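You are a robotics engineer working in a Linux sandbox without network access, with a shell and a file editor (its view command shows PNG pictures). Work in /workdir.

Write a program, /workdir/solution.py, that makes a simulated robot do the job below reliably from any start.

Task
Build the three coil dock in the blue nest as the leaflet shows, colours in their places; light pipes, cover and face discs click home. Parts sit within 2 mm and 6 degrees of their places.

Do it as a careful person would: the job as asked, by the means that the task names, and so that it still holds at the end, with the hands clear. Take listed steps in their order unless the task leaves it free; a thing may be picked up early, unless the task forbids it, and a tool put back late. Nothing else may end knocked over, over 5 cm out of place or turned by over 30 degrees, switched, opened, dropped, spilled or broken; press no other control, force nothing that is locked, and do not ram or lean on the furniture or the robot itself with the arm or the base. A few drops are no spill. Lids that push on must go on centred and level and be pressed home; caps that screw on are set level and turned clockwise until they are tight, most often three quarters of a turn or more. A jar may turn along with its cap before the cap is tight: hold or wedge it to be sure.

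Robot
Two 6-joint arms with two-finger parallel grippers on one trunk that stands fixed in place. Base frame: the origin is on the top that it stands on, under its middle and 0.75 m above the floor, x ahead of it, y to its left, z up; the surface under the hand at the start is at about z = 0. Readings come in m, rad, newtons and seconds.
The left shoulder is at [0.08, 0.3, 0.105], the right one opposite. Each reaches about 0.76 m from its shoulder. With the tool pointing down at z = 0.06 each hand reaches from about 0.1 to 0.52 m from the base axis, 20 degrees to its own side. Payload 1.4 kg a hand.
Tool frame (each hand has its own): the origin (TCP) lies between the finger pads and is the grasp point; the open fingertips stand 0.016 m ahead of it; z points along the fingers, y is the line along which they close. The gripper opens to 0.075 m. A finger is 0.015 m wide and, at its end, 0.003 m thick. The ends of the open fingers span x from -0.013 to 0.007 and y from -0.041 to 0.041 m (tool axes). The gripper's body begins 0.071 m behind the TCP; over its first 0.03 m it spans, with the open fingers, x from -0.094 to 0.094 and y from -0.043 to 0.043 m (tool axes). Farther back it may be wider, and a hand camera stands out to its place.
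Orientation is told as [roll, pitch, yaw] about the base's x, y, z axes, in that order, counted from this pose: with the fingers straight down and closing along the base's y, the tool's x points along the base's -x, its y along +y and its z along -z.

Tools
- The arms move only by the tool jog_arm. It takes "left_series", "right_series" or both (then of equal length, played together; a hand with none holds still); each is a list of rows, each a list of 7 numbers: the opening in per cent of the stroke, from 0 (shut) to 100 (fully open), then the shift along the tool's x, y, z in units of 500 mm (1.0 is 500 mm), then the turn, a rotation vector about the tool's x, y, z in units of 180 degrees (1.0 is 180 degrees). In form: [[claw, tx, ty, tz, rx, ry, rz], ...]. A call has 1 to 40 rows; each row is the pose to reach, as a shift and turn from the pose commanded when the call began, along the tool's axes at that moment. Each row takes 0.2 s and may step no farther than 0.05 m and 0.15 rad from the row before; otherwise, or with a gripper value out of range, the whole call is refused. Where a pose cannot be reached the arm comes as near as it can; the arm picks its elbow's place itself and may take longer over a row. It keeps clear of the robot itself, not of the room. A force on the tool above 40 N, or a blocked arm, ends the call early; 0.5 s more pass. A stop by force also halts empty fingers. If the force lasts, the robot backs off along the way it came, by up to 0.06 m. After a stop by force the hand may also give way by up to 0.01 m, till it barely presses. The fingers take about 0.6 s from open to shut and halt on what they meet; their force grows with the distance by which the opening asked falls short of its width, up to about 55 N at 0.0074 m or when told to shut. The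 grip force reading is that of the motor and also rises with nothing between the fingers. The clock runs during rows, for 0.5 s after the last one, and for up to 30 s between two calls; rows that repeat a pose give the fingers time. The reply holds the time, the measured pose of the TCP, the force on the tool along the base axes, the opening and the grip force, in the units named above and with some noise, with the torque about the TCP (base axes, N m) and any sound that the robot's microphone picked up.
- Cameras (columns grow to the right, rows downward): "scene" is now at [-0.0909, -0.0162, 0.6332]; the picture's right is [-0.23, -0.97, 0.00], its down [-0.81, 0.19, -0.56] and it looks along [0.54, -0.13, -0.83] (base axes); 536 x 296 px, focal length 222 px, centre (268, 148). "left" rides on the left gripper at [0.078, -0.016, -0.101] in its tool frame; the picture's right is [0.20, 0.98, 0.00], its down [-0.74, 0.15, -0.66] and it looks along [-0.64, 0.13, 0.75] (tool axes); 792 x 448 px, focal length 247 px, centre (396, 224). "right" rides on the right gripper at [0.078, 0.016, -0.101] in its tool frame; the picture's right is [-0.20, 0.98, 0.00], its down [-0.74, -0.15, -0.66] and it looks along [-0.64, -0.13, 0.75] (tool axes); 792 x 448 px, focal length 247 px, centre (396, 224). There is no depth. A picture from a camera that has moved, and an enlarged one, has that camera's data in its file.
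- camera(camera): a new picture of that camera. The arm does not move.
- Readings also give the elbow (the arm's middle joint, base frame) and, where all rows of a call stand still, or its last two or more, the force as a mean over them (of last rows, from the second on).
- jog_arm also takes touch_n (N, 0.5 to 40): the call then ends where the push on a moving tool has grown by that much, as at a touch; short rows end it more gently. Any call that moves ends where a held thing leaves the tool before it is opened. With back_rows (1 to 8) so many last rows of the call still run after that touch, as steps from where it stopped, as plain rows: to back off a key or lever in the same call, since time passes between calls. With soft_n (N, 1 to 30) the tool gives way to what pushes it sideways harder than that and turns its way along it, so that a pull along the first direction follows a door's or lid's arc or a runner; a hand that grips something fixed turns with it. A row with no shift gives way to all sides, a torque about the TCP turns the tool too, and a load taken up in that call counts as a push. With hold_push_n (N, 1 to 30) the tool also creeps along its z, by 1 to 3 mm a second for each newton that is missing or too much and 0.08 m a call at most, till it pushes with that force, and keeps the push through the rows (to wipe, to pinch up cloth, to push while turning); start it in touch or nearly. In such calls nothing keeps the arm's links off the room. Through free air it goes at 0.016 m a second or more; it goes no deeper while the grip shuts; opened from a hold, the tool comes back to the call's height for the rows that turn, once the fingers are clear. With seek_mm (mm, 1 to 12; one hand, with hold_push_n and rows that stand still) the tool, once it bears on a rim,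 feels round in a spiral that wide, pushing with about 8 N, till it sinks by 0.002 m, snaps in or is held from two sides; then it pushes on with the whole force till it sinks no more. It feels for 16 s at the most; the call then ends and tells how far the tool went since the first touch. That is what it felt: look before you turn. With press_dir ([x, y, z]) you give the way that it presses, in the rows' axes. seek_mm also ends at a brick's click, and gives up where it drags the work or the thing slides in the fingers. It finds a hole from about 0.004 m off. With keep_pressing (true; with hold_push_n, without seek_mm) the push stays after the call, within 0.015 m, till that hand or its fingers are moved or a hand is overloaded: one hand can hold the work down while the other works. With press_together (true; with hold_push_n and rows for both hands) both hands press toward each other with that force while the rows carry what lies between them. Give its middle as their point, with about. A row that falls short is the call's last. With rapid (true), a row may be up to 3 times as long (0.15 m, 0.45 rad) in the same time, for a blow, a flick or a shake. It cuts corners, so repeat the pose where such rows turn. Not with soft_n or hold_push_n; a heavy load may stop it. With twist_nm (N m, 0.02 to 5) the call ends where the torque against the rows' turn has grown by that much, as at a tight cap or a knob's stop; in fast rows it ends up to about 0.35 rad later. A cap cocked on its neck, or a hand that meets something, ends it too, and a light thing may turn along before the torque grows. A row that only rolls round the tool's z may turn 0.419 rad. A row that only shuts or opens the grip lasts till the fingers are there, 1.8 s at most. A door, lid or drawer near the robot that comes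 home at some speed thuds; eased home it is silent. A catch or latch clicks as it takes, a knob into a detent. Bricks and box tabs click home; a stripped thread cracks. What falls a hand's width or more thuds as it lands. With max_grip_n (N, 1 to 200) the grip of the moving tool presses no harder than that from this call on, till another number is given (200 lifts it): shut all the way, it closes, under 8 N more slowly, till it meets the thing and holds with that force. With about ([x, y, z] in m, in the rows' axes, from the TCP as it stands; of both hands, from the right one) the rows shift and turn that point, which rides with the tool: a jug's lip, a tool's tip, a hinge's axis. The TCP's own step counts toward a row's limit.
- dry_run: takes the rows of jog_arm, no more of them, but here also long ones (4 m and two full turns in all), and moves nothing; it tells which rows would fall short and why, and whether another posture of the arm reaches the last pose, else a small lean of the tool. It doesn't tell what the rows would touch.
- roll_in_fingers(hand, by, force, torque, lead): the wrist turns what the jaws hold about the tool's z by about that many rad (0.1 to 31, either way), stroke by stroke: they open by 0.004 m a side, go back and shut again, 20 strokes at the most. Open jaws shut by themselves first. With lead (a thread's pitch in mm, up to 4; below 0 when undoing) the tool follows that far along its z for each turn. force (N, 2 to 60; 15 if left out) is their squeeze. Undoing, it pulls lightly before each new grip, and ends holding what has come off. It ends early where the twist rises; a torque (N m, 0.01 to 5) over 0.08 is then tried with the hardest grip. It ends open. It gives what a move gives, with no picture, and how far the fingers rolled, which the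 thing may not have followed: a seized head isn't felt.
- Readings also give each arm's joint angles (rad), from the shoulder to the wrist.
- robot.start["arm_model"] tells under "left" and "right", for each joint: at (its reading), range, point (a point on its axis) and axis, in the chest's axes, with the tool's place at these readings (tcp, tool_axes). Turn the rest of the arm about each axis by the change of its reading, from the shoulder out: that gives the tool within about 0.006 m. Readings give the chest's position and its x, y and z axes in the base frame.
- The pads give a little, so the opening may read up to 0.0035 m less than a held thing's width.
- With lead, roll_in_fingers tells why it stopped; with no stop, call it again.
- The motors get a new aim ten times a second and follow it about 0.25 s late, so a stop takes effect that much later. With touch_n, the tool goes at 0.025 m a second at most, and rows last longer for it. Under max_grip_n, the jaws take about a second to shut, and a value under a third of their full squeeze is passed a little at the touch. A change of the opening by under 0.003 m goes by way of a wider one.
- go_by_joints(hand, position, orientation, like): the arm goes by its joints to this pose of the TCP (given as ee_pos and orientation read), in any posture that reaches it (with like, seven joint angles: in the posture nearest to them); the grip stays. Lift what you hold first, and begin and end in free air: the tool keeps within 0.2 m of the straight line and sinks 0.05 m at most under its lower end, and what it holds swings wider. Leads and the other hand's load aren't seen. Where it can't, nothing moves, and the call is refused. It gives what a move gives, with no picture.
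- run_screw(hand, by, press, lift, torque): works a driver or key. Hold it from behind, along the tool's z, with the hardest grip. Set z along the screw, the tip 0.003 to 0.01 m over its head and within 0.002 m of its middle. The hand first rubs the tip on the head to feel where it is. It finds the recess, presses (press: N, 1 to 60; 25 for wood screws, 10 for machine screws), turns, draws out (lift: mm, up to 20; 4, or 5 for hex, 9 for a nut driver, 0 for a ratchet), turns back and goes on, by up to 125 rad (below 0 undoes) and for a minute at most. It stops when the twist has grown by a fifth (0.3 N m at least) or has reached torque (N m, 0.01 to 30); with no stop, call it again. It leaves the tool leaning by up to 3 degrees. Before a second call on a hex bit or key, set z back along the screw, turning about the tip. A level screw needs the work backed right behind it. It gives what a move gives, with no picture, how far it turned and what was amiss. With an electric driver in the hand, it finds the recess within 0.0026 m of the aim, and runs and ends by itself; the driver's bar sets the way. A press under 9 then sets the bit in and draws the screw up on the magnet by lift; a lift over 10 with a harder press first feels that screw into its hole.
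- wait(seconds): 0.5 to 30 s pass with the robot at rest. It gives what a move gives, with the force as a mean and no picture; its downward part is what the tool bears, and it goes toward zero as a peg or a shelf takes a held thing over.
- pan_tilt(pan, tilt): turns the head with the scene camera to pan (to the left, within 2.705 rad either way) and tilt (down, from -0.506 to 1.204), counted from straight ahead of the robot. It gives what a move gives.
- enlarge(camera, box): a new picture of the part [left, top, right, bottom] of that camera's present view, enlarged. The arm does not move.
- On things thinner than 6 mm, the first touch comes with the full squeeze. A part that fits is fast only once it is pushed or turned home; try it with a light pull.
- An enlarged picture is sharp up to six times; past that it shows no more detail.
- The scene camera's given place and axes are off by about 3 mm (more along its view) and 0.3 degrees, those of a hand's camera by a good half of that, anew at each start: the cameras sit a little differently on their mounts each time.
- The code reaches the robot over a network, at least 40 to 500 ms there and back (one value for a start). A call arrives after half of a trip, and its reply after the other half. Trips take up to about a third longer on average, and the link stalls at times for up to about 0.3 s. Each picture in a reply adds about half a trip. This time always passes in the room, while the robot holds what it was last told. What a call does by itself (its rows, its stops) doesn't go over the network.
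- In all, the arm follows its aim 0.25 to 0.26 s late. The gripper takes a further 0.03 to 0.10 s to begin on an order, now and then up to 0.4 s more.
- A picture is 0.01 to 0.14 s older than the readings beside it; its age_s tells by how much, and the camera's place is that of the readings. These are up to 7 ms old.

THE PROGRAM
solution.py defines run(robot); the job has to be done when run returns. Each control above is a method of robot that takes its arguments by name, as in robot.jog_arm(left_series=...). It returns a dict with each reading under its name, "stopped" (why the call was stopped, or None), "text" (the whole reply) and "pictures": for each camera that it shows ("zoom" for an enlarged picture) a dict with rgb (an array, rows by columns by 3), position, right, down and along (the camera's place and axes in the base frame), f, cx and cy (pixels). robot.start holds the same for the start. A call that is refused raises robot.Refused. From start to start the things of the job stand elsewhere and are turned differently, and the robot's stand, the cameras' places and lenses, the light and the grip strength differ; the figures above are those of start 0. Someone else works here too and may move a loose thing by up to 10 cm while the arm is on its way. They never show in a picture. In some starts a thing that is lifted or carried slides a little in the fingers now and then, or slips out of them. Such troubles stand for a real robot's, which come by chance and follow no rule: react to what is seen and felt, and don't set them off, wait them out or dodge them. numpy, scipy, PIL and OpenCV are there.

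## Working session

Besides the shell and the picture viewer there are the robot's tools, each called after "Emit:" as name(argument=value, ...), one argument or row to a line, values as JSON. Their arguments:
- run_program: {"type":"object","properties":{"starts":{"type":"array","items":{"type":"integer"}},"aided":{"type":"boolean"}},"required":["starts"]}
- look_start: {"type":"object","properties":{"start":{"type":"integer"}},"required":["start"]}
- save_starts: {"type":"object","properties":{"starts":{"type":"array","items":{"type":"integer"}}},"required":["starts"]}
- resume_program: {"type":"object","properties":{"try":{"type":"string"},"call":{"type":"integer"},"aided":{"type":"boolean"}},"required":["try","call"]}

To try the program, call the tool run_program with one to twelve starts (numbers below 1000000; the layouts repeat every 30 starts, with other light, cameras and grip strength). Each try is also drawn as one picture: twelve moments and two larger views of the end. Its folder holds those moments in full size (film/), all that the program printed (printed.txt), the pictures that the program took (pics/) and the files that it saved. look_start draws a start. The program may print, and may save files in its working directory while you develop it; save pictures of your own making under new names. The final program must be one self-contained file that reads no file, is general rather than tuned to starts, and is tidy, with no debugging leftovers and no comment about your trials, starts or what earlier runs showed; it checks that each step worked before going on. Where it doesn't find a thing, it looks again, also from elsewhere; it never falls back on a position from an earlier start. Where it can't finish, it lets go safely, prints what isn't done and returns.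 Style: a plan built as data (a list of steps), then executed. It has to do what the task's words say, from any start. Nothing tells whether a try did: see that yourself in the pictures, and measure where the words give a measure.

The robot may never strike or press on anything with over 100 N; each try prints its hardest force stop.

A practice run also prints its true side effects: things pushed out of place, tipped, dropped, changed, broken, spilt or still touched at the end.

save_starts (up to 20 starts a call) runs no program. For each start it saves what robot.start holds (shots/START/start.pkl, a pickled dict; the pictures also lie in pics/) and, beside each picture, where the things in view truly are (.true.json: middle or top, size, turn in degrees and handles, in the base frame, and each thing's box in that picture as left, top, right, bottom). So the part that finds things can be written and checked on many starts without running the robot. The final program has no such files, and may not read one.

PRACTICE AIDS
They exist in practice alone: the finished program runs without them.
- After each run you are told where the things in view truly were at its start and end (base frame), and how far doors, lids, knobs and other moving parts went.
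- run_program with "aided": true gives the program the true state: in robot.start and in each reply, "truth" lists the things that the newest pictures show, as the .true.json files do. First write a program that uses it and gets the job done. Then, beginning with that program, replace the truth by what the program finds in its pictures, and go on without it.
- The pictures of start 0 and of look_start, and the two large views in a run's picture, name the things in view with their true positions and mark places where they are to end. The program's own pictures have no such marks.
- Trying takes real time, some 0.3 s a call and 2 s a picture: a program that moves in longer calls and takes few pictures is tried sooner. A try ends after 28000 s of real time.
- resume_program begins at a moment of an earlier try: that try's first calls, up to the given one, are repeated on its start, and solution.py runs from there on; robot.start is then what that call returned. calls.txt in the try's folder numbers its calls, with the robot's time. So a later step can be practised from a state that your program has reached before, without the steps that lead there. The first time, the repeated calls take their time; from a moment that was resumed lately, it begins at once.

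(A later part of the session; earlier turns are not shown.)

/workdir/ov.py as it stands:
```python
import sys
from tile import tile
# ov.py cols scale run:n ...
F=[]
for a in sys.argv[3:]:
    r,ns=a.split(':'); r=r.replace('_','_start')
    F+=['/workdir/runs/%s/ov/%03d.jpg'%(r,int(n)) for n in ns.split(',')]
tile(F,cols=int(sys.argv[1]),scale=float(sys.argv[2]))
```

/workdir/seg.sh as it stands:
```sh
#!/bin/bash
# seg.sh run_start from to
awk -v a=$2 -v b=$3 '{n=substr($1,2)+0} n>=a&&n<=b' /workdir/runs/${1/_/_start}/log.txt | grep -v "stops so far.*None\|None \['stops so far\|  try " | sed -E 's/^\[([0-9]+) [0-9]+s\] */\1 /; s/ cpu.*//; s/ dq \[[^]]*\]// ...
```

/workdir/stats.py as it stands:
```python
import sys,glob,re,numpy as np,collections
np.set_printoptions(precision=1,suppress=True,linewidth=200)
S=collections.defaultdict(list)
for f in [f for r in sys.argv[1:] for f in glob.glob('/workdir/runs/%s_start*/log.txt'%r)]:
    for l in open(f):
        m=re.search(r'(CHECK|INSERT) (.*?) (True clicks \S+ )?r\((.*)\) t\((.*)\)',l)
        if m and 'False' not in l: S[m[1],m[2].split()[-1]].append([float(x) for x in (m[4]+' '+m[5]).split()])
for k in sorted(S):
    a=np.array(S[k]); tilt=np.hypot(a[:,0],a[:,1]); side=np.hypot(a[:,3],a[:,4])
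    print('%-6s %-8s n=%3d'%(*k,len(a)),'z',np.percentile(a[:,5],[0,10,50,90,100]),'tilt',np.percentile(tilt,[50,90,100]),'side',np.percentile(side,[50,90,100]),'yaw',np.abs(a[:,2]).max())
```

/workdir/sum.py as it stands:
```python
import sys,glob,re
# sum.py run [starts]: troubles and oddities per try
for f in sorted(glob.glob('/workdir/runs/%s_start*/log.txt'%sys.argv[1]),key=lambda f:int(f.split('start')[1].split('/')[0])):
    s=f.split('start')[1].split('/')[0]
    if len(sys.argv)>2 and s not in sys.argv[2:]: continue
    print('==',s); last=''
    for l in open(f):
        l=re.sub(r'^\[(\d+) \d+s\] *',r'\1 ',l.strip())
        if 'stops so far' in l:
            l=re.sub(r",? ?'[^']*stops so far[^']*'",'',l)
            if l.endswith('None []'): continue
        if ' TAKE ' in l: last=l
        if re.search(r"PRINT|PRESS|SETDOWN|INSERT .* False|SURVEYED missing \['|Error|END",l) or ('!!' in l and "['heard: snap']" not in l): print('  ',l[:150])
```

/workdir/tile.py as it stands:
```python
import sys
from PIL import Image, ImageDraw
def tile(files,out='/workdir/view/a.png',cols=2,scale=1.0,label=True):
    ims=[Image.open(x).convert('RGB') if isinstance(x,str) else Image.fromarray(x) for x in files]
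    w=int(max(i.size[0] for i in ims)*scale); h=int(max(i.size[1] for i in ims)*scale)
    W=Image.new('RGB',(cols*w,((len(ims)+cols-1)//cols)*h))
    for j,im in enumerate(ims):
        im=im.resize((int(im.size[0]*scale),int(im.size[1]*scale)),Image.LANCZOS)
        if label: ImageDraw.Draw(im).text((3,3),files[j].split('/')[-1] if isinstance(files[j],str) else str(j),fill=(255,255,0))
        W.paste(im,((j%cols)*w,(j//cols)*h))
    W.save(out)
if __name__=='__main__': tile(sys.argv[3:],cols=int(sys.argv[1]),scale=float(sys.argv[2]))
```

```bash
cd /workdir && python sum.py 020 | cut -c1-140 | head -150; python stats.py 020
```

```text
== 91
   85 !! jog_arm stopped in row 3 (left hand): the held thing left the tool; the commanded pose is now the measured one ['stopped in row 3 (
   85 PRINT Trouble: the left arm was stopped: stopped in row 3 (left hand): the held thing left the tool; the commanded pose is now the mea
   105 SETDOWN
   421 INSERT blue coil False clicks 3/3 r(0.1 0.0 -0.0) t(-0.7 1.4 4.2)
   509 PRINT Trouble: the cover is not where it was seen.
   555 !! jog_arm None ['heard: pop']
   559 PRINT Trouble: the dock is not seen clearly.
   561 SETDOWN
   583 !! jog_arm None ['heard: pop']
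   587 !! jog_arm stopped in row 5 (left hand): the force on the tool passed its limit at 43 N (the readings are from after the stop); the c
   587 PRINT Trouble: the left arm was stopped: stopped in row 5 (left hand): the force on the tool passed its limit at 43 N (the readings a
   589 SETDOWN
   601 PRINT Trouble: the cover is not where it was seen.
   636 !! jog_arm stopped in row 5 (left hand): the force on the tool passed its limit at 43 N (the readings are from after the stop); the c
   636 PRINT Trouble: the left arm was stopped: stopped in row 5 (left hand): the force on the tool passed its limit at 43 N (the readings a
   638 SETDOWN
   675 !! jog_arm stopped in row 7 (left hand): the force on the tool passed its limit at 43 N (the readings are from after the stop); the c
   675 PRINT Trouble: the left arm was stopped: stopped in row 7 (left hand): the force on the tool passed its limit at 43 N (the readings a
   675 PRINT Stopped: gave up after 6 attempts.
   677 SETDOWN
   686 PRINT Not fitted: cover, black face disc, grey face disc, pink face disc.
   686 END cpu 129
== 94
   102 INSERT fan False clicks 0/0 r(-0.6 -0.6 0.2) t(1.1 0.1 2.3)
   111 INSERT fan False clicks 0/0 r(-0.2 -0.6 0.5) t(1.4 -0.9 2.6)
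   116 INSERT fan False clicks 0/0 r(-0.3 -0.7 0.6) t(1.6 -0.8 2.4)
   121 INSERT fan False clicks 0/0 r(-0.5 -0.7 0.5) t(1.4 -0.7 2.6)
   121 PRINT Trouble: the fan does not go in.
   123 SETDOWN
   347 INSERT ferrite False clicks 3/3 r(-12.0 -5.4 -0.6) t(0.1 -0.5 4.7)
   528 SETDOWN
   589 PRINT Trouble: no pink face disc is found that an arm can bring.
   590 PRINT Trouble: no pink face disc is found that an arm can bring.
   591 PRINT Trouble: no pink face disc is found that an arm can bring.
   591 PRINT Trouble: no pink face disc is found that an arm can bring.
   591 PRINT Trouble: no pink face disc is found that an arm can bring.
   591 PRINT Trouble: no pink face disc is found that an arm can bring.
   591 PRINT Stopped: gave up after 6 attempts.
   593 PRINT Not fitted: pink face disc.
   593 END cpu 114
== 95
   113 INSERT fan False clicks 0/0 r(-6.3 -0.4 -0.7) t(0.3 1.1 2.4)
   568 PRINT The dock is built.
   568 END cpu 88
== 96
   115 INSERT fan False clicks 0/0 r(-10.8 0.3 -0.1) t(-0.1 -1.2 2.9)
   205 PRINT Trouble: the light pipe does not sit right.
   386 INSERT ferrite False clicks 3/3 r(8.0 -9.0 0.6) t(0.3 0.1 4.3)
   395 !! jog_arm None ['heard: pop']
   401 PRESS light pipe 113 0
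   532 SETDOWN
   533 !! jog_arm stopped in row 17 (right hand): the held thing left the tool; the commanded pose is now the measured one ['stopped in row 
   533 PRINT Trouble: the right arm was stopped: stopped in row 17 (right hand): the held thing left the tool; the commanded pose is now the
   552 SETDOWN
   633 PRINT The dock is built.
   633 END cpu 107
== 97
   35 PRINT Trouble: the floor is not where it was seen.
   422 INSERT yellow coil False clicks 3/3 r(0.0 -0.0 0.0) t(1.3 1.9 5.8)
   494 SETDOWN
   591 PRINT The dock is built.
   591 END cpu 95
== 98
   529 PRINT The dock is built.
   529 END cpu 88
== 99
   187 !! jog_arm None ["left hand out of reach, approached as far as the arm can: row 13 (row 13: the arm would meet the robot's body; shor
   187 PRINT Trouble: the left arm fell short on its way.
   188 !! jog_arm None ["left hand out of reach, approached as far as the arm can: row 1 (row 1: the arm would meet the robot's body; short 
   190 !! jog_arm None ["left hand out of reach, approached as far as the arm can: row 25 (row 25: the arm would meet the robot's body; shor
   190 PRINT Trouble: the left arm fell short on its way.
   191 !! jog_arm None ["left hand out of reach, approached as far as the arm can: row 1 (row 1: the arm would meet the robot's body; short 
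   191 PRINT Trouble: go_by_joints was refused: it found no way there; nothing moved.
   192 !! jog_arm None ["left hand out of reach, approached as far as the arm can: row 1 (row 1: the arm would meet the robot's body; short 
   192 PRINT Trouble: go_by_joints was refused: it found no way there; nothing moved.
   193 !! jog_arm None ["left hand out of reach, approached as far as the arm can: row 1 (row 1: the arm would meet the robot's body; short 
   193 PRINT Trouble: go_by_joints was refused: it found no way there; nothing moved.
   194 !! jog_arm None ["left hand out of reach, approached as far as the arm can: row 1 (row 1: the arm would meet the robot's body; short 
   194 PRINT Trouble: go_by_joints was refused: it found no way there; nothing moved.
   194 PRINT Stopped: gave up after 6 attempts.
   195 !! jog_arm None ["left hand out of reach, approached as far as the arm can: row 1 (row 1: the arm would meet the robot's body; short 
   195 PRINT Trouble: go_by_joints was refused: it found no way there; nothing moved.
   196 !! jog_arm None ["left hand out of reach, approached as far as the arm can: row 1 (row 1: the arm would meet the robot's body; short 
   197 !! jog_arm None ["left hand out of reach, approached as far as the arm can: row 2 (row 2: the arm would meet the robot's body; short 
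   200 PRINT Not fitted: light pipe, heat sink, heat sink, heat sink, ferrite, ferrite, ferrite, blue coil, yellow coil, red coil, cover, bl
   200 END cpu 47
== 100
   106 !! jog_arm None ["right hand out of reach, approached as far as the arm can: row 3 (row 3: the arm would meet the robot's body; short
   106 PRINT Trouble: the right arm fell short on its way.
   110 !! jog_arm None ["right hand out of reach, approached as far as the arm can: row 4 (row 4: the arm would meet the robot's body; short
   110 PRINT Trouble: the right arm fell short on its way.
   114 !! jog_arm None ["right hand out of reach, approached as far as the arm can: row 2 (row 2: the arm would meet the robot's body; short
   114 PRINT Trouble: the right arm fell short on its way.
   118 !! jog_arm None ["right hand out of reach, approached as far as the arm can: row 4 (row 4: the arm would meet the robot's body; short
   118 PRINT Trouble: the right arm fell short on its way.
   122 !! jog_arm None ["right hand out of reach, approached as far as the arm can: row 1 (row 1: the arm would meet the robot's body; short
   122 PRINT Trouble: the right arm fell short on its way.
   126 !! jog_arm None ["right hand out of reach, approached as far as the arm can: row 4 (row 4: the arm would meet the robot's body; short
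   126 PRINT Trouble: the right arm fell short on its way.
   126 PRINT Stopped: gave up after 6 attempts.
   130 PRINT Not fitted: fan, light pipe, light pipe, light pipe, heat sink, heat sink, heat sink, ferrite, ferrite, ferrite, blue coil, yel
   130 END cpu 36
== 101
   57 INSERT floor False clicks 0/0 r(-0.2 -0.7 0.2) t(2.6 0.2 1.2)
   473 PRINT Trouble: the cover is not where it was seen.
   495 SETDOWN
   547 PRINT Trouble: the fingers did not close on the black face disc.
   558 PRINT Trouble: the fingers did not close on the black face disc.
   597 PRESS black face disc -72 0
   626 INSERT grey face disc False clicks 5/6 r(-6.6 2.2 0.1) t(-1.1 -2.2 1.3)
   640 PRESS grey face disc 2 0
   674 PRINT The dock is built.
   674 END cpu 110
== 102
   97 !! jog_arm None ["left hand out of reach, approached as far as the arm can: row 2 (row 2: the arm would meet the robot's body; short b
   265 INSERT heat sink False clicks 3/3 r(-0.1 0.5 0.0) t(-0.6 0.1 2.2)
   273 INSERT heat sink False clicks 3/3 r(-0.2 0.3 0.0) t(-0.4 -0.1 2.2)
   279 INSERT heat sink False clicks 3/3 r(-0.1 0.8 0.0) t(-0.5 -0.1 2.5)
   287 INSERT heat sink False clicks 3/3 r(-0.3 0.8 0.0) t(-0.3 -0.2 2.7)
   287 PRINT Trouble: the heat sink does not go in.
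   289 SETDOWN
   342 INSERT ferrite False clicks 3/3 r(-8.7 -4.5 -0.3) t(0.1 -0.1 4.5)
   497 SETDOWN
   620 PRESS pink face disc 76 0
   629 PRINT The dock is built.
   629 END cpu 118
CHECK  board    n= 10 z [0.2 0.3 0.5 1.  1. ] tilt [0.2 0.5 0.6] side [0.3 0.5 0.5] yaw 0.1
CHECK  coil     n= 24 z [-0.2 -0.1  0.2  0.4  0.7] tilt [0.2 0.5 0.5] side [0.2 0.4 0.6] yaw 0.0
CHECK  cover    n=  7 z [0.6 0.7 0.8 0.9 1. ] tilt [0.1 0.2 0.2] side [0.1 0.2 0.2] yaw 0.1
CHECK  disc     n= 20 z [-0.4 -0.2  0.1  0.9  1.4] tilt [0.1 0.7 1. ] side [0.2 0.5 0.6] yaw 0.0
CHECK  fan      n=  9 z [-0.1  0.1  0.4  0.8  1.1] tilt [0.2 0.3 0.4] side [0.2 0.4 0.6] yaw 0.2
CHECK  ferrite  n= 24 z [-0.2 -0.1  0.2  0.6  0.8] tilt [0.6 0.9 1.6] side [0.3 0.5 0.6] yaw 0.0
CHECK  floor    n= 10 z [-0.1 -0.   0.2  0.3  0.4] tilt [0.4 0.5 0.5] side [0.2 0.2 0.3] yaw 0.1
CHECK  pipe     n= 28 z [-0.1  0.1  0.3  0.5  4.3] tilt [0.2 0.4 1.7] side [ 0.2  0.3 11.7] yaw 0.0
CHECK  sink     n= 24 z [-0.1 -0.1  0.1  0.3  0.6] tilt [0.1 0.2 0.4] side [0.3 0.4 0.6] yaw 0.0
INSERT board    n=  9 z [0.1 0.3 0.6 0.8 0.9] tilt [0.2 0.2 0.3] side [0.5 0.7 0.8] yaw 0.1
INSERT coil     n= 24 z [0.9 1.6 2.3 3.4 3.8] tilt [0.2 0.4 0.5] side [0.4 0.6 1.2] yaw 0.0
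INSERT cover    n=  7 z [-0.2 -0.2  0.6  0.9  1. ] tilt [0.1 0.1 0.1] side [0.4 0.8 1. ] yaw 0.2
INSERT disc     n= 20 z [-2.1 -1.1 -0.4  0.1  0.5] tilt [0.3 0.5 0.5] side [0.6 1.4 1.6] yaw 0.0
INSERT fan      n=  9 z [0.4 0.4 1.  1.3 1.5] tilt [0.2 0.3 0.4] side [1.  1.2 1.3] yaw 0.3
INSERT ferrite  n= 24 z [-0.7 -0.5 -0.2  0.3  0.5] tilt [0.2 0.4 0.4] side [0.3 0.6 0.9] yaw 0.0
INSERT floor    n= 10 z [-0.5 -0.3  0.   0.2  0.2] tilt [0.2 0.3 0.4] side [0.3 0.5 0.7] yaw 0.2
INSERT pipe     n= 27 z [-2.4 -1.1 -0.7  0.8  1.1] tilt [0.2 0.3 6.1] side [0.6 1.  5.9] yaw 0.1
INSERT sink     n= 24 z [-0.7 -0.4  0.1  0.5  0.8] tilt [0.2 0.3 0.6] side [0.4 0.7 0.9] yaw 0.0
```

```bash
cd /workdir && grep -h "INSERT fan\|TAKE fan" runs/020_start*/log.txt runs/014_start*/log.txt | cut -c1-140; ./seg.sh 020_94 84 123
```

```text
[102 316s] TAKE fan [0.12, -0.403, 0.0] tilt 0 to [0.292, 0.153, 0.024] right cost 1.7 pitch -8 yaw 7 -> -179
[107 334s] TAKE fan [0.12, -0.403, 0.0] tilt 0 to [0.292, 0.153, 0.024] right cost 2.1 pitch -15 yaw -83 -> -179
[111 346s] TAKE fan [0.12, -0.403, 0.0] tilt 0 to [0.292, 0.153, 0.024] right cost 2.7 pitch -8 yaw 7 -> -179
[115 357s] TAKE fan [0.12, -0.403, 0.0] tilt 0 to [0.292, 0.153, 0.024] right cost 3.1 pitch -15 yaw -83 -> -179
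[119 366s] TAKE fan [0.12, -0.403, 0.0] tilt 0 to [0.292, 0.153, 0.024] right cost 3.7 pitch -8 yaw 7 -> -179
[123 375s] TAKE fan [0.12, -0.403, 0.0] tilt 0 to [0.292, 0.153, 0.024] right cost 4.1 pitch -15 yaw -83 -> -179
[102 304s] TAKE fan [0.203, -0.613, 0.0] tilt 0 to [0.299, 0.047, 0.024] right cost 0.9 pitch -0 yaw 34 -> 1
[129 386s] INSERT fan True clicks 0/0 r(0.1 -0.3 -0.2) t(0.7 -0.3 1.1)
[93 316s] TAKE fan [0.072, -0.151, 0.0] tilt 0 to [0.302, 0.342, 0.024] left cost 1.1 pitch -0 yaw -15 -> -0
[115 375s] INSERT fan True clicks 0/0 r(0.1 -0.1 -0.1) t(0.3 0.4 0.4)
[91 279s] TAKE fan [0.391, -0.298, 0.0] tilt 0 to [0.4, 0.04, 0.0] right cost 0.7 pitch -0 yaw -10 -> 150
[111 341s] TAKE fan [0.398, 0.039, -0.003] tilt 0 to [0.307, 0.24, 0.024] left cost 0.9 pitch -0 yaw 60 -> -1
[140 411s] INSERT fan True clicks 0/0 r(0.2 -0.2 0.3) t(1.2 0.4 1.5)
[82 295s] TAKE fan [0.429, -0.135, -0.0] tilt 0 to [0.299, 0.342, 0.024] left cost 4.4 pitch -30 yaw -171 -> 90
[102 366s] INSERT fan False clicks 0/0 r(-0.6 -0.6 0.2) t(1.1 0.1 2.3)
[111 390s] INSERT fan False clicks 0/0 r(-0.2 -0.6 0.5) t(1.4 -0.9 2.6)
[116 407s] INSERT fan False clicks 0/0 r(-0.3 -0.7 0.6) t(1.6 -0.8 2.4)
[121 421s] INSERT fan False clicks 0/0 r(-0.5 -0.7 0.5) t(1.4 -0.7 2.6)
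[129 450s] TAKE fan [0.397, 0.363, 0.001] tilt 1 to [0.301, 0.34, 0.023] left cost 0.6 pitch -0 yaw -0 -> -0
[146 488s] INSERT fan True clicks 0/0 r(0.1 0.0 0.2) t(-0.1 1.1 1.2)
[89 265s] TAKE fan [0.577, -0.351, -0.0] tilt 0 to [0.305, 0.085, 0.024] right cost 2.3 pitch 22 yaw -20 -> 89
[113 326s] INSERT fan False clicks 0/0 r(-6.3 -0.4 -0.7) t(0.3 1.1 2.4)
[118 339s] INSERT fan True clicks 0/0 r(-0.1 0.1 -0.2) t(0.1 1.1 0.6)
[95 302s] TAKE fan [0.472, 0.006, -0.0] tilt 0 to [0.298, 0.34, 0.024] left cost 1.8 pitch 15 yaw -18 -> -0
[115 361s] INSERT fan False clicks 0/0 r(-10.8 0.3 -0.1) t(-0.1 -1.2 2.9)
[126 383s] INSERT fan True clicks 0/0 r(-0.2 0.4 0.0) t(-0.7 0.7 0.6)
[94 299s] TAKE fan [0.156, -0.219, 0.0] tilt 0 to [0.299, 0.343, 0.024] left cost 3.0 pitch 22 yaw -64 -> -0
[116 363s] INSERT fan True clicks 0/0 r(-0.3 -0.1 0.1) t(0.2 -0.2 0.4)
[111 327s] TAKE fan [0.165, -0.372, -0.0] tilt 0 to [0.295, 0.048, 0.024] right cost 0.9 pitch -0 yaw -79 -> 1
[132 389s] INSERT fan True clicks 0/0 r(-0.2 0.1 -0.1) t(-0.1 0.4 1.0)
[112 331s] TAKE fan [0.17, -0.061, -0.0] tilt 0 to [0.29, 0.35, 0.024] left cost 0.6 pitch -0 yaw -86 -> 1
[132 383s] INSERT fan True clicks 0/0 r(-0.1 -0.1 -0.0) t(0.5 1.1 1.2)
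[79 781s] TAKE fan [0.504, -0.301, -0.0] tilt 0 to [0.3, 0.093, 0.024] right cost 1.3 pitch 8 yaw 4 -> 90
[102 852s] INSERT fan True  r(-0.0 -0.1 0.1) t(-0.3 0.7 1.5)
[225 1274s] TAKE fan [0.41, -0.329, 0.0] tilt 0 to [0.4, -0.0, 0.0] right cost 0.5 pitch -0 yaw -39 -> -60
[243 1326s] TAKE fan [0.399, 0.001, -0.0] tilt 0 to [0.3, 0.24, 0.024] left cost 0.8 pitch -0 yaw -150 -> -1
[273 1403s] INSERT fan True  r(0.1 -0.0 0.0) t(1.0 0.5 1.0)
[135 951s] TAKE fan [0.168, -0.062, 0.0] tilt 0 to [0.29, 0.349, 0.024] left cost 0.6 pitch -0 yaw -86 -> 1
[158 1018s] INSERT fan True  r(0.2 -0.1 -0.1) t(-0.2 0.6 0.9)
84 move left n=78 at [ 425.1 -136.5 52.6] err [-2.5 -1.4 -1.9] F [ 1. -2. 0.] w 56.9
85 see#54 left fan OK 0.74 0.87 n=97 r(-1.7 0.7 1.3) t(3.7 -2.6 12.1)
86 move left n=4 at [ 431.2 -135.4 41.5] err [1.5 1.2 0.4] F [-1. 2. -0.] w 36.0
87 see#55 left fan OK 0.85 n=106 r(0.1 0.3 -0.2) t(1.3 0.2 -0.0)
88 move left n=5 at [ 429.7 -136.1 28.5] err [ 0.2 1.4 -1.1] F [-1. 1. -0.] w 36.0
89 see#56 left fan OK 0.87 n=106 r(-0.5 0.1 0.0) t(-0.5 -0.6 -1.3)
90 move left n=2 at [ 429.4 -137.4 30.8] err [-0. 0.3 1.4] F [ 1. -1. -1.] w 36.0
91 grip left 0.0 -> 25.0 N 18.2
92 move left n=9 at [ 429.1 -138.4 58.4] err [-0.1 0.2 -0.7] F [ 0. 0. -0.] w 25.0
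93 see#57 left fan HELD OK 0.93 n=71 r(-0.1 -0.1 -0.5) t(-0.1 0.1 1.7)
96 move left n=80 at [300.3 344.2 67.7] err [ 0.1 1.5 -0.8] F [-1. -0. 0.] w 25.0
97 see#58 left nest OK 0.78 n=259 r(-0.1 -0.3 0.1) t(2.6 -1.1 1.1)
97 see#59 left fan HELD OK 0.91 n=71 r(-0.4 0.6 -0.0) t(-0.1 0.1 1.1)
98 move left n=5 at [300.7 341.2 58. ] err [-0.1 -0.6 -0.1] F [0. 0. 1.] w 25.0
99 see#60 left nest OK 0.77 n=248 r(0.0 -0.0 -0.1) t(0.3 -0.2 -0.2)
99 see#61 left fan HELD OK 0.87 n=70 r(-0.4 0.3 0.1) t(0.0 0.1 1.6)
100 move left n=8 at [299.7 340.3 51.5] err [-1. -1.5 2.3] F [1. 2. 4.] w 25.0
101 move left n=3 push 3 at [300.5 341.2 51. ] err [-0.1 -0.6 1.8] F [0. 2. 4.] w 25.0
102 see#62 left nest OK 0.77 n=250 r(-0.0 0.2 -0.0) t(-0.3 -0.5 -0.5)
102 see#63 left fan HELD OK 0.91 n=56 r(-0.4 -0.0 0.2) t(0.1 0.1 1.4)
102 INSERT fan False clicks 0/0 r(-0.6 -0.6 0.2) t(1.1 0.1 2.3)
103 move left n=4 at [301.9 343.4 58.4] err [1.3 1.6 1. ] F [ 0. 1. -1.] w 25.0
104 see#64 left nest OK 0.77 n=255 r(-0.2 -0.0 -0.0) t(0.5 0.2 0.9)
104 see#65 left fan HELD OK 0.91 n=70 r(-0.3 0.0 0.0) t(0.1 0.0 1.1)
105 move left n=3 at [301.4 342.4 56.5] err [0.7 0.4 0.3] F [ 0. 1. -1.] w 25.0
106 see#66 left nest OK 0.77 n=255 r(-0.1 -0.0 0.1) t(-0.1 0.2 0.1)
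106 see#67 left fan HELD OK 0.87 n=69 r(-0.4 -0.2 0.1) t(0.1 0.1 1.5)
107 move left n=2 at [301. 342.6 56.2] err [0.4 0.5 0.2] F [1. 1. 1.] w 25.0
108 see#68 left nest OK 0.77 n=257 r(-0.1 -0.0 -0.0) t(0.0 0.1 0.3)
108 see#69 left fan HELD OK 0.87 n=69 r(-0.3 -0.1 0.0) t(0.1 0.1 1.2)
109 move left n=7 at [299.7 340.7 50.2] err [-0.8 -1.5 1.9] F [0. 5. 8.] w 25.0
110 move left n=3 push 3 at [299. 340.9 50.1] err [-1.6 -1.3 1.8] F [0. 2. 6.] w 25.0
111 see#70 left nest OK 0.74 n=252 r(-0.1 0.1 -0.1) t(0.3 -1.1 -1.0)
111 see#71 left fan HELD OK 0.92 n=55 r(-0.1 -0.2 0.0) t(0.1 0.0 0.9)
111 INSERT fan False clicks 0/0 r(-0.2 -0.6 0.5) t(1.4 -0.9 2.6)
112 move left n=4 at [300.5 342.3 57.3] err [0. 0.1 0.6] F [ 0. 1. -1.] w 25.0
113 see#72 left nest OK 0.75 n=246 r(0.0 0.1 0.1) t(-0.3 0.4 0.4)
113 see#73 left fan HELD OK 0.85 0.88 n=69 r(-0.3 -0.2 -0.1) t(0.1 0.0 1.3)
114 move left n=8 at [300. 339.9 50.3] err [-0.4 -2.2 2.2] F [-0. 6. 9.] w 25.0
115 move left n=3 push 3 at [299.6 340.2 49.9] err [-0.9 -2. 1.8] F [0. 4. 9.] w 25.0
116 see#74 left nest OK 0.74 n=252 r(-0.0 0.1 -0.2) t(1.0 -0.6 -1.2)
116 see#75 left fan HELD OK 0.91 n=55 r(-0.1 -0.2 0.1) t(0.1 0.0 0.8)
116 INSERT fan False clicks 0/0 r(-0.3 -0.7 0.6) t(1.6 -0.8 2.4)
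117 move left n=4 at [301. 342. 57.2] err [ 0.5 -0. 0.7] F [-1. -0. 0.] w 25.0
118 see#76 left nest OK 0.77 n=250 r(-0.0 -0.0 0.1) t(0.1 0.5 0.8)
118 see#77 left fan HELD OK 0.89 n=68 r(-0.2 -0.1 -0.1) t(0.0 0.0 1.2)
119 move left n=8 at [299.7 340.1 50.8] err [-0.8 -2. 2.9] F [0. 5. 8.] w 25.0
120 move left n=3 push 3 at [299.6 341. 49.8] err [-0.8 -1.1 2. ] F [-1. 6. 12.] w 25.0
121 see#78 left nest OK 0.75 n=251 r(-0.1 0.1 -0.1) t(0.2 -0.5 -1.0)
121 see#79 left fan HELD OK 0.93 n=54 r(-0.1 -0.2 0.0) t(0.0 0.0 0.7)
121 INSERT fan False clicks 0/0 r(-0.5 -0.7 0.5) t(1.4 -0.7 2.6)
121 PRINT Trouble: the fan does not go in.
122 grip left 0.0 -> 25.0 N 18.5
123 move left n=10 at [300.2 340.7 80.2] err [ 0.4 -0.3 -0.2] F [ 1. -1. -1.] w 25.0
123 SETDOWN
```

```bash
cd /workdir && awk '{n=substr($1,2)+0} n>=503&&n<=560' runs/020_start91/log.txt | grep -v "stops so far" | cut -c1-150; python ov.py 2 0.8 020_91:308,309,312,313
```

```text
[503 1164s]   see#301 right red coil  OK 0.92 n=120 r(0.2 0.8 -0.0) t(-0.0 0.1 0.7) cpu 0.3
[503 1164s] CHECK red coil r(0.1 0.5 -0.0) t(0.1 0.2 0.4)
[503 1164s] TAKE cover [0.577, 0.54, 0.0] tilt 0 to [0.44, 0.2, 0.0] left cost 4.5 pitch 34 yaw -4 -> -90
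[505 1173s]   move right n=65  at [ 293.1 -257.6  534.8] err [-0.8 -1.  -0.4] dq [-10   0  -4   8  -8  -2] F [ 1. -0. -0.] w 36.7
[507 1179s]   move left n=55  at [569.5 539.6  72.7] err [-0.7 -1.2  1.2] dq [ 3  0 -7 11  6  1] F [2. 0. 1.] w 74.8
[508 1181s]   see#302 left cover  FAIL 0.42 0.50 n=289 r(-0.0 -0.6 -0.7) t(1.4 26.9 -1.6) cpu 0.5
[509 1183s]   see#303 left cover  FAIL 0.40 0.49 n=289 r(-0.1 -0.7 -0.7) t(1.4 26.7 -1.3) cpu 0.7
[509 1183s] PRINT Trouble: the cover is not where it was seen.
[510 1185s]   move left n=10  at [569.8 539.9 103.8] err [0.3 0.3 1.1] dq [  0 -10  16 -13   1   2] F [-2. -1. -1.] w 74.8
[511 1188s]   move left n=29  at [493.3 486.  114. ] err [ 1.  -2.6 -0.7] dq [ 6  2 -1  2  1  1] F [2. 0. 0.] w 74.8
[516 1193s] SCAN 3 left 5
[516 1194s]   see#304 left nest  FAIL 0.00 n=0 r(0.0 0.0 0.0) t(0.0 0.0 0.0) cpu 0.2
[516 1194s]   try left cover [0.52 0.51] yaw -12 0.68
[516 1195s]   try left cover [0.54 0.5 ] yaw 168 0.67
[517 1200s]   move left n=37  at [292.4 255.3 535.3] err [-1.5 -1.3  0.1] dq [ -5  -4   3  -1 -15   2] F [ 0.  1. -0.] w 74.8
[527 1206s] SCAN 4 scene 8
[527 1206s]   see#305 scene nest  OK 0.93 n=1655 r(-0.2 -0.2 -0.1) t(3.3 -2.8 0.3) cpu 0.2
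[527 1207s]   try scene cover [0.61 0.49] yaw 176 0.97
[527 1207s]   try scene cover [0.53 0.5 ] yaw -4 0.67
[527 1208s]   try scene cover [0.47 0.5 ] yaw -179 0.55
[537 1218s] SCAN 5 scene 8
[537 1219s]   see#306 scene nest  OK 0.93 n=1638 r(0.1 -0.0 -0.0) t(0.6 2.3 1.1) cpu 1.2
[538 1237s]   move left n=39  at [511.9 467.  114.8] err [0.6 0.2 0. ] dq [ 3  3 -4  2  9 -3] F [-2. -2. -1.] w 74.8
[543 1241s] SCAN 6 left 5
[543 1241s]   see#307 left nest  FAIL 0.00 n=0 r(0.0 0.0 0.0) t(0.0 0.0 0.0) cpu 0.2
[543 1242s]   try left cover [0.52 0.51] yaw -12 0.76
[543 1243s]   see#308 left cover  OK 0.82 n=288 r(0.8 0.1 8.2) t(8.8 -6.3 -0.9) cpu 0.5
[543 1243s] SURVEYED missing []
[543 1243s]   things [('leaflet', 0.53, 0.13), ('nest', 0.3, 0.12), ('grey fa', 0.47, 0.26), ('black f', 0.54, -0.16), ('pink fa', 0.4, -0.4), ('cover
[543 1243s] TAKE cover [0.531, 0.501, -0.001] tilt 1 to [0.304, 0.123, 0.013] left cost 2.9 pitch 22 yaw -4 -> -91
[544 1246s]   move left n=19  at [526.2 500.2  72. ] err [0.4 0.2 0.7] dq [  2   7 -17  12   8   2] F [-3. -1. -1.] w 74.8
[545 1247s]   see#309 left cover  OK 0.87 n=242 r(-0.0 0.1 0.0) t(-0.3 -0.3 0.3) cpu 0.3
[547 1250s]   move left n=6  at [525.3 499.8  51.4] err [-0.4 -0.2 -3. ] dq [ 2  3  6 -4  6  0] F [2. 2. 0.] w 67.8
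[548 1251s]   see#310 left cover  OK 0.82 n=252 r(-0.0 0.0 0.1) t(0.3 -0.5 0.9) cpu 0.0
[549 1252s]   move left n=7  at [525.  499.7  31.9] err [-0.9 -0.4 -0.8] dq [ 2 -6 13 -8  6 -2] F [1. 0. 0.] w 67.8
[550 1253s]   see#311 left cover  OK 0.79 n=261 r(-0.1 0.1 -0.0) t(-0.2 -0.6 -0.3) cpu 0.0
[551 1255s]   grip left 0.0 -> 58.0 N 33.6
[552 1258s]   move left n=12  at [522.9 500.2  70.7] err [-2.   0.1 -0.8] dq [ 0 -9 18 -8  6  0] F [-2. -1. -1.] w 58.0
[553 1260s]   see#312 left cover HELD OK 0.79 0.79 n=250 r(0.1 -0.1 -0.0) t(0.4 0.1 1.7) cpu 0.5
[555 1286s]   !! jog_arm None ['heard: pop']
[555 1286s]   move left n=73  at [240.6 130.1  92.5] err [-3.6 -1.1  1.4] dq [ 9 -6 -1 10 -6 -6] F [ 1. -1.  1.] w 57.9
[556 1290s]   see#313 left nest  OK 0.73 n=324 r(-0.1 -0.0 0.0) t(-0.1 -0.1 -0.1) cpu 1.1
[557 1313s]   move left n=13  at [305.7 124.5  92.8] err [ 1.5 -5.3  1.9] dq [  0   2  -6  -9 -23  -5] F [-1.  0.  4.] w 58.0
[558 1314s]   see#314 left nest  FAIL 0.45 n=603 r(-0.1 0.0 0.1) t(-0.7 0.1 -0.2) cpu 0.2
[559 1318s]   see#315 left nest  FAIL 0.44 n=603 r(-0.0 0.1 0.1) t(-0.6 0.1 -0.4) cpu 0.2
[559 1318s] PRINT Trouble: the dock is not seen clearly.
[560 1323s]   grip left 0.0 -> 57.9 N 33.4
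```

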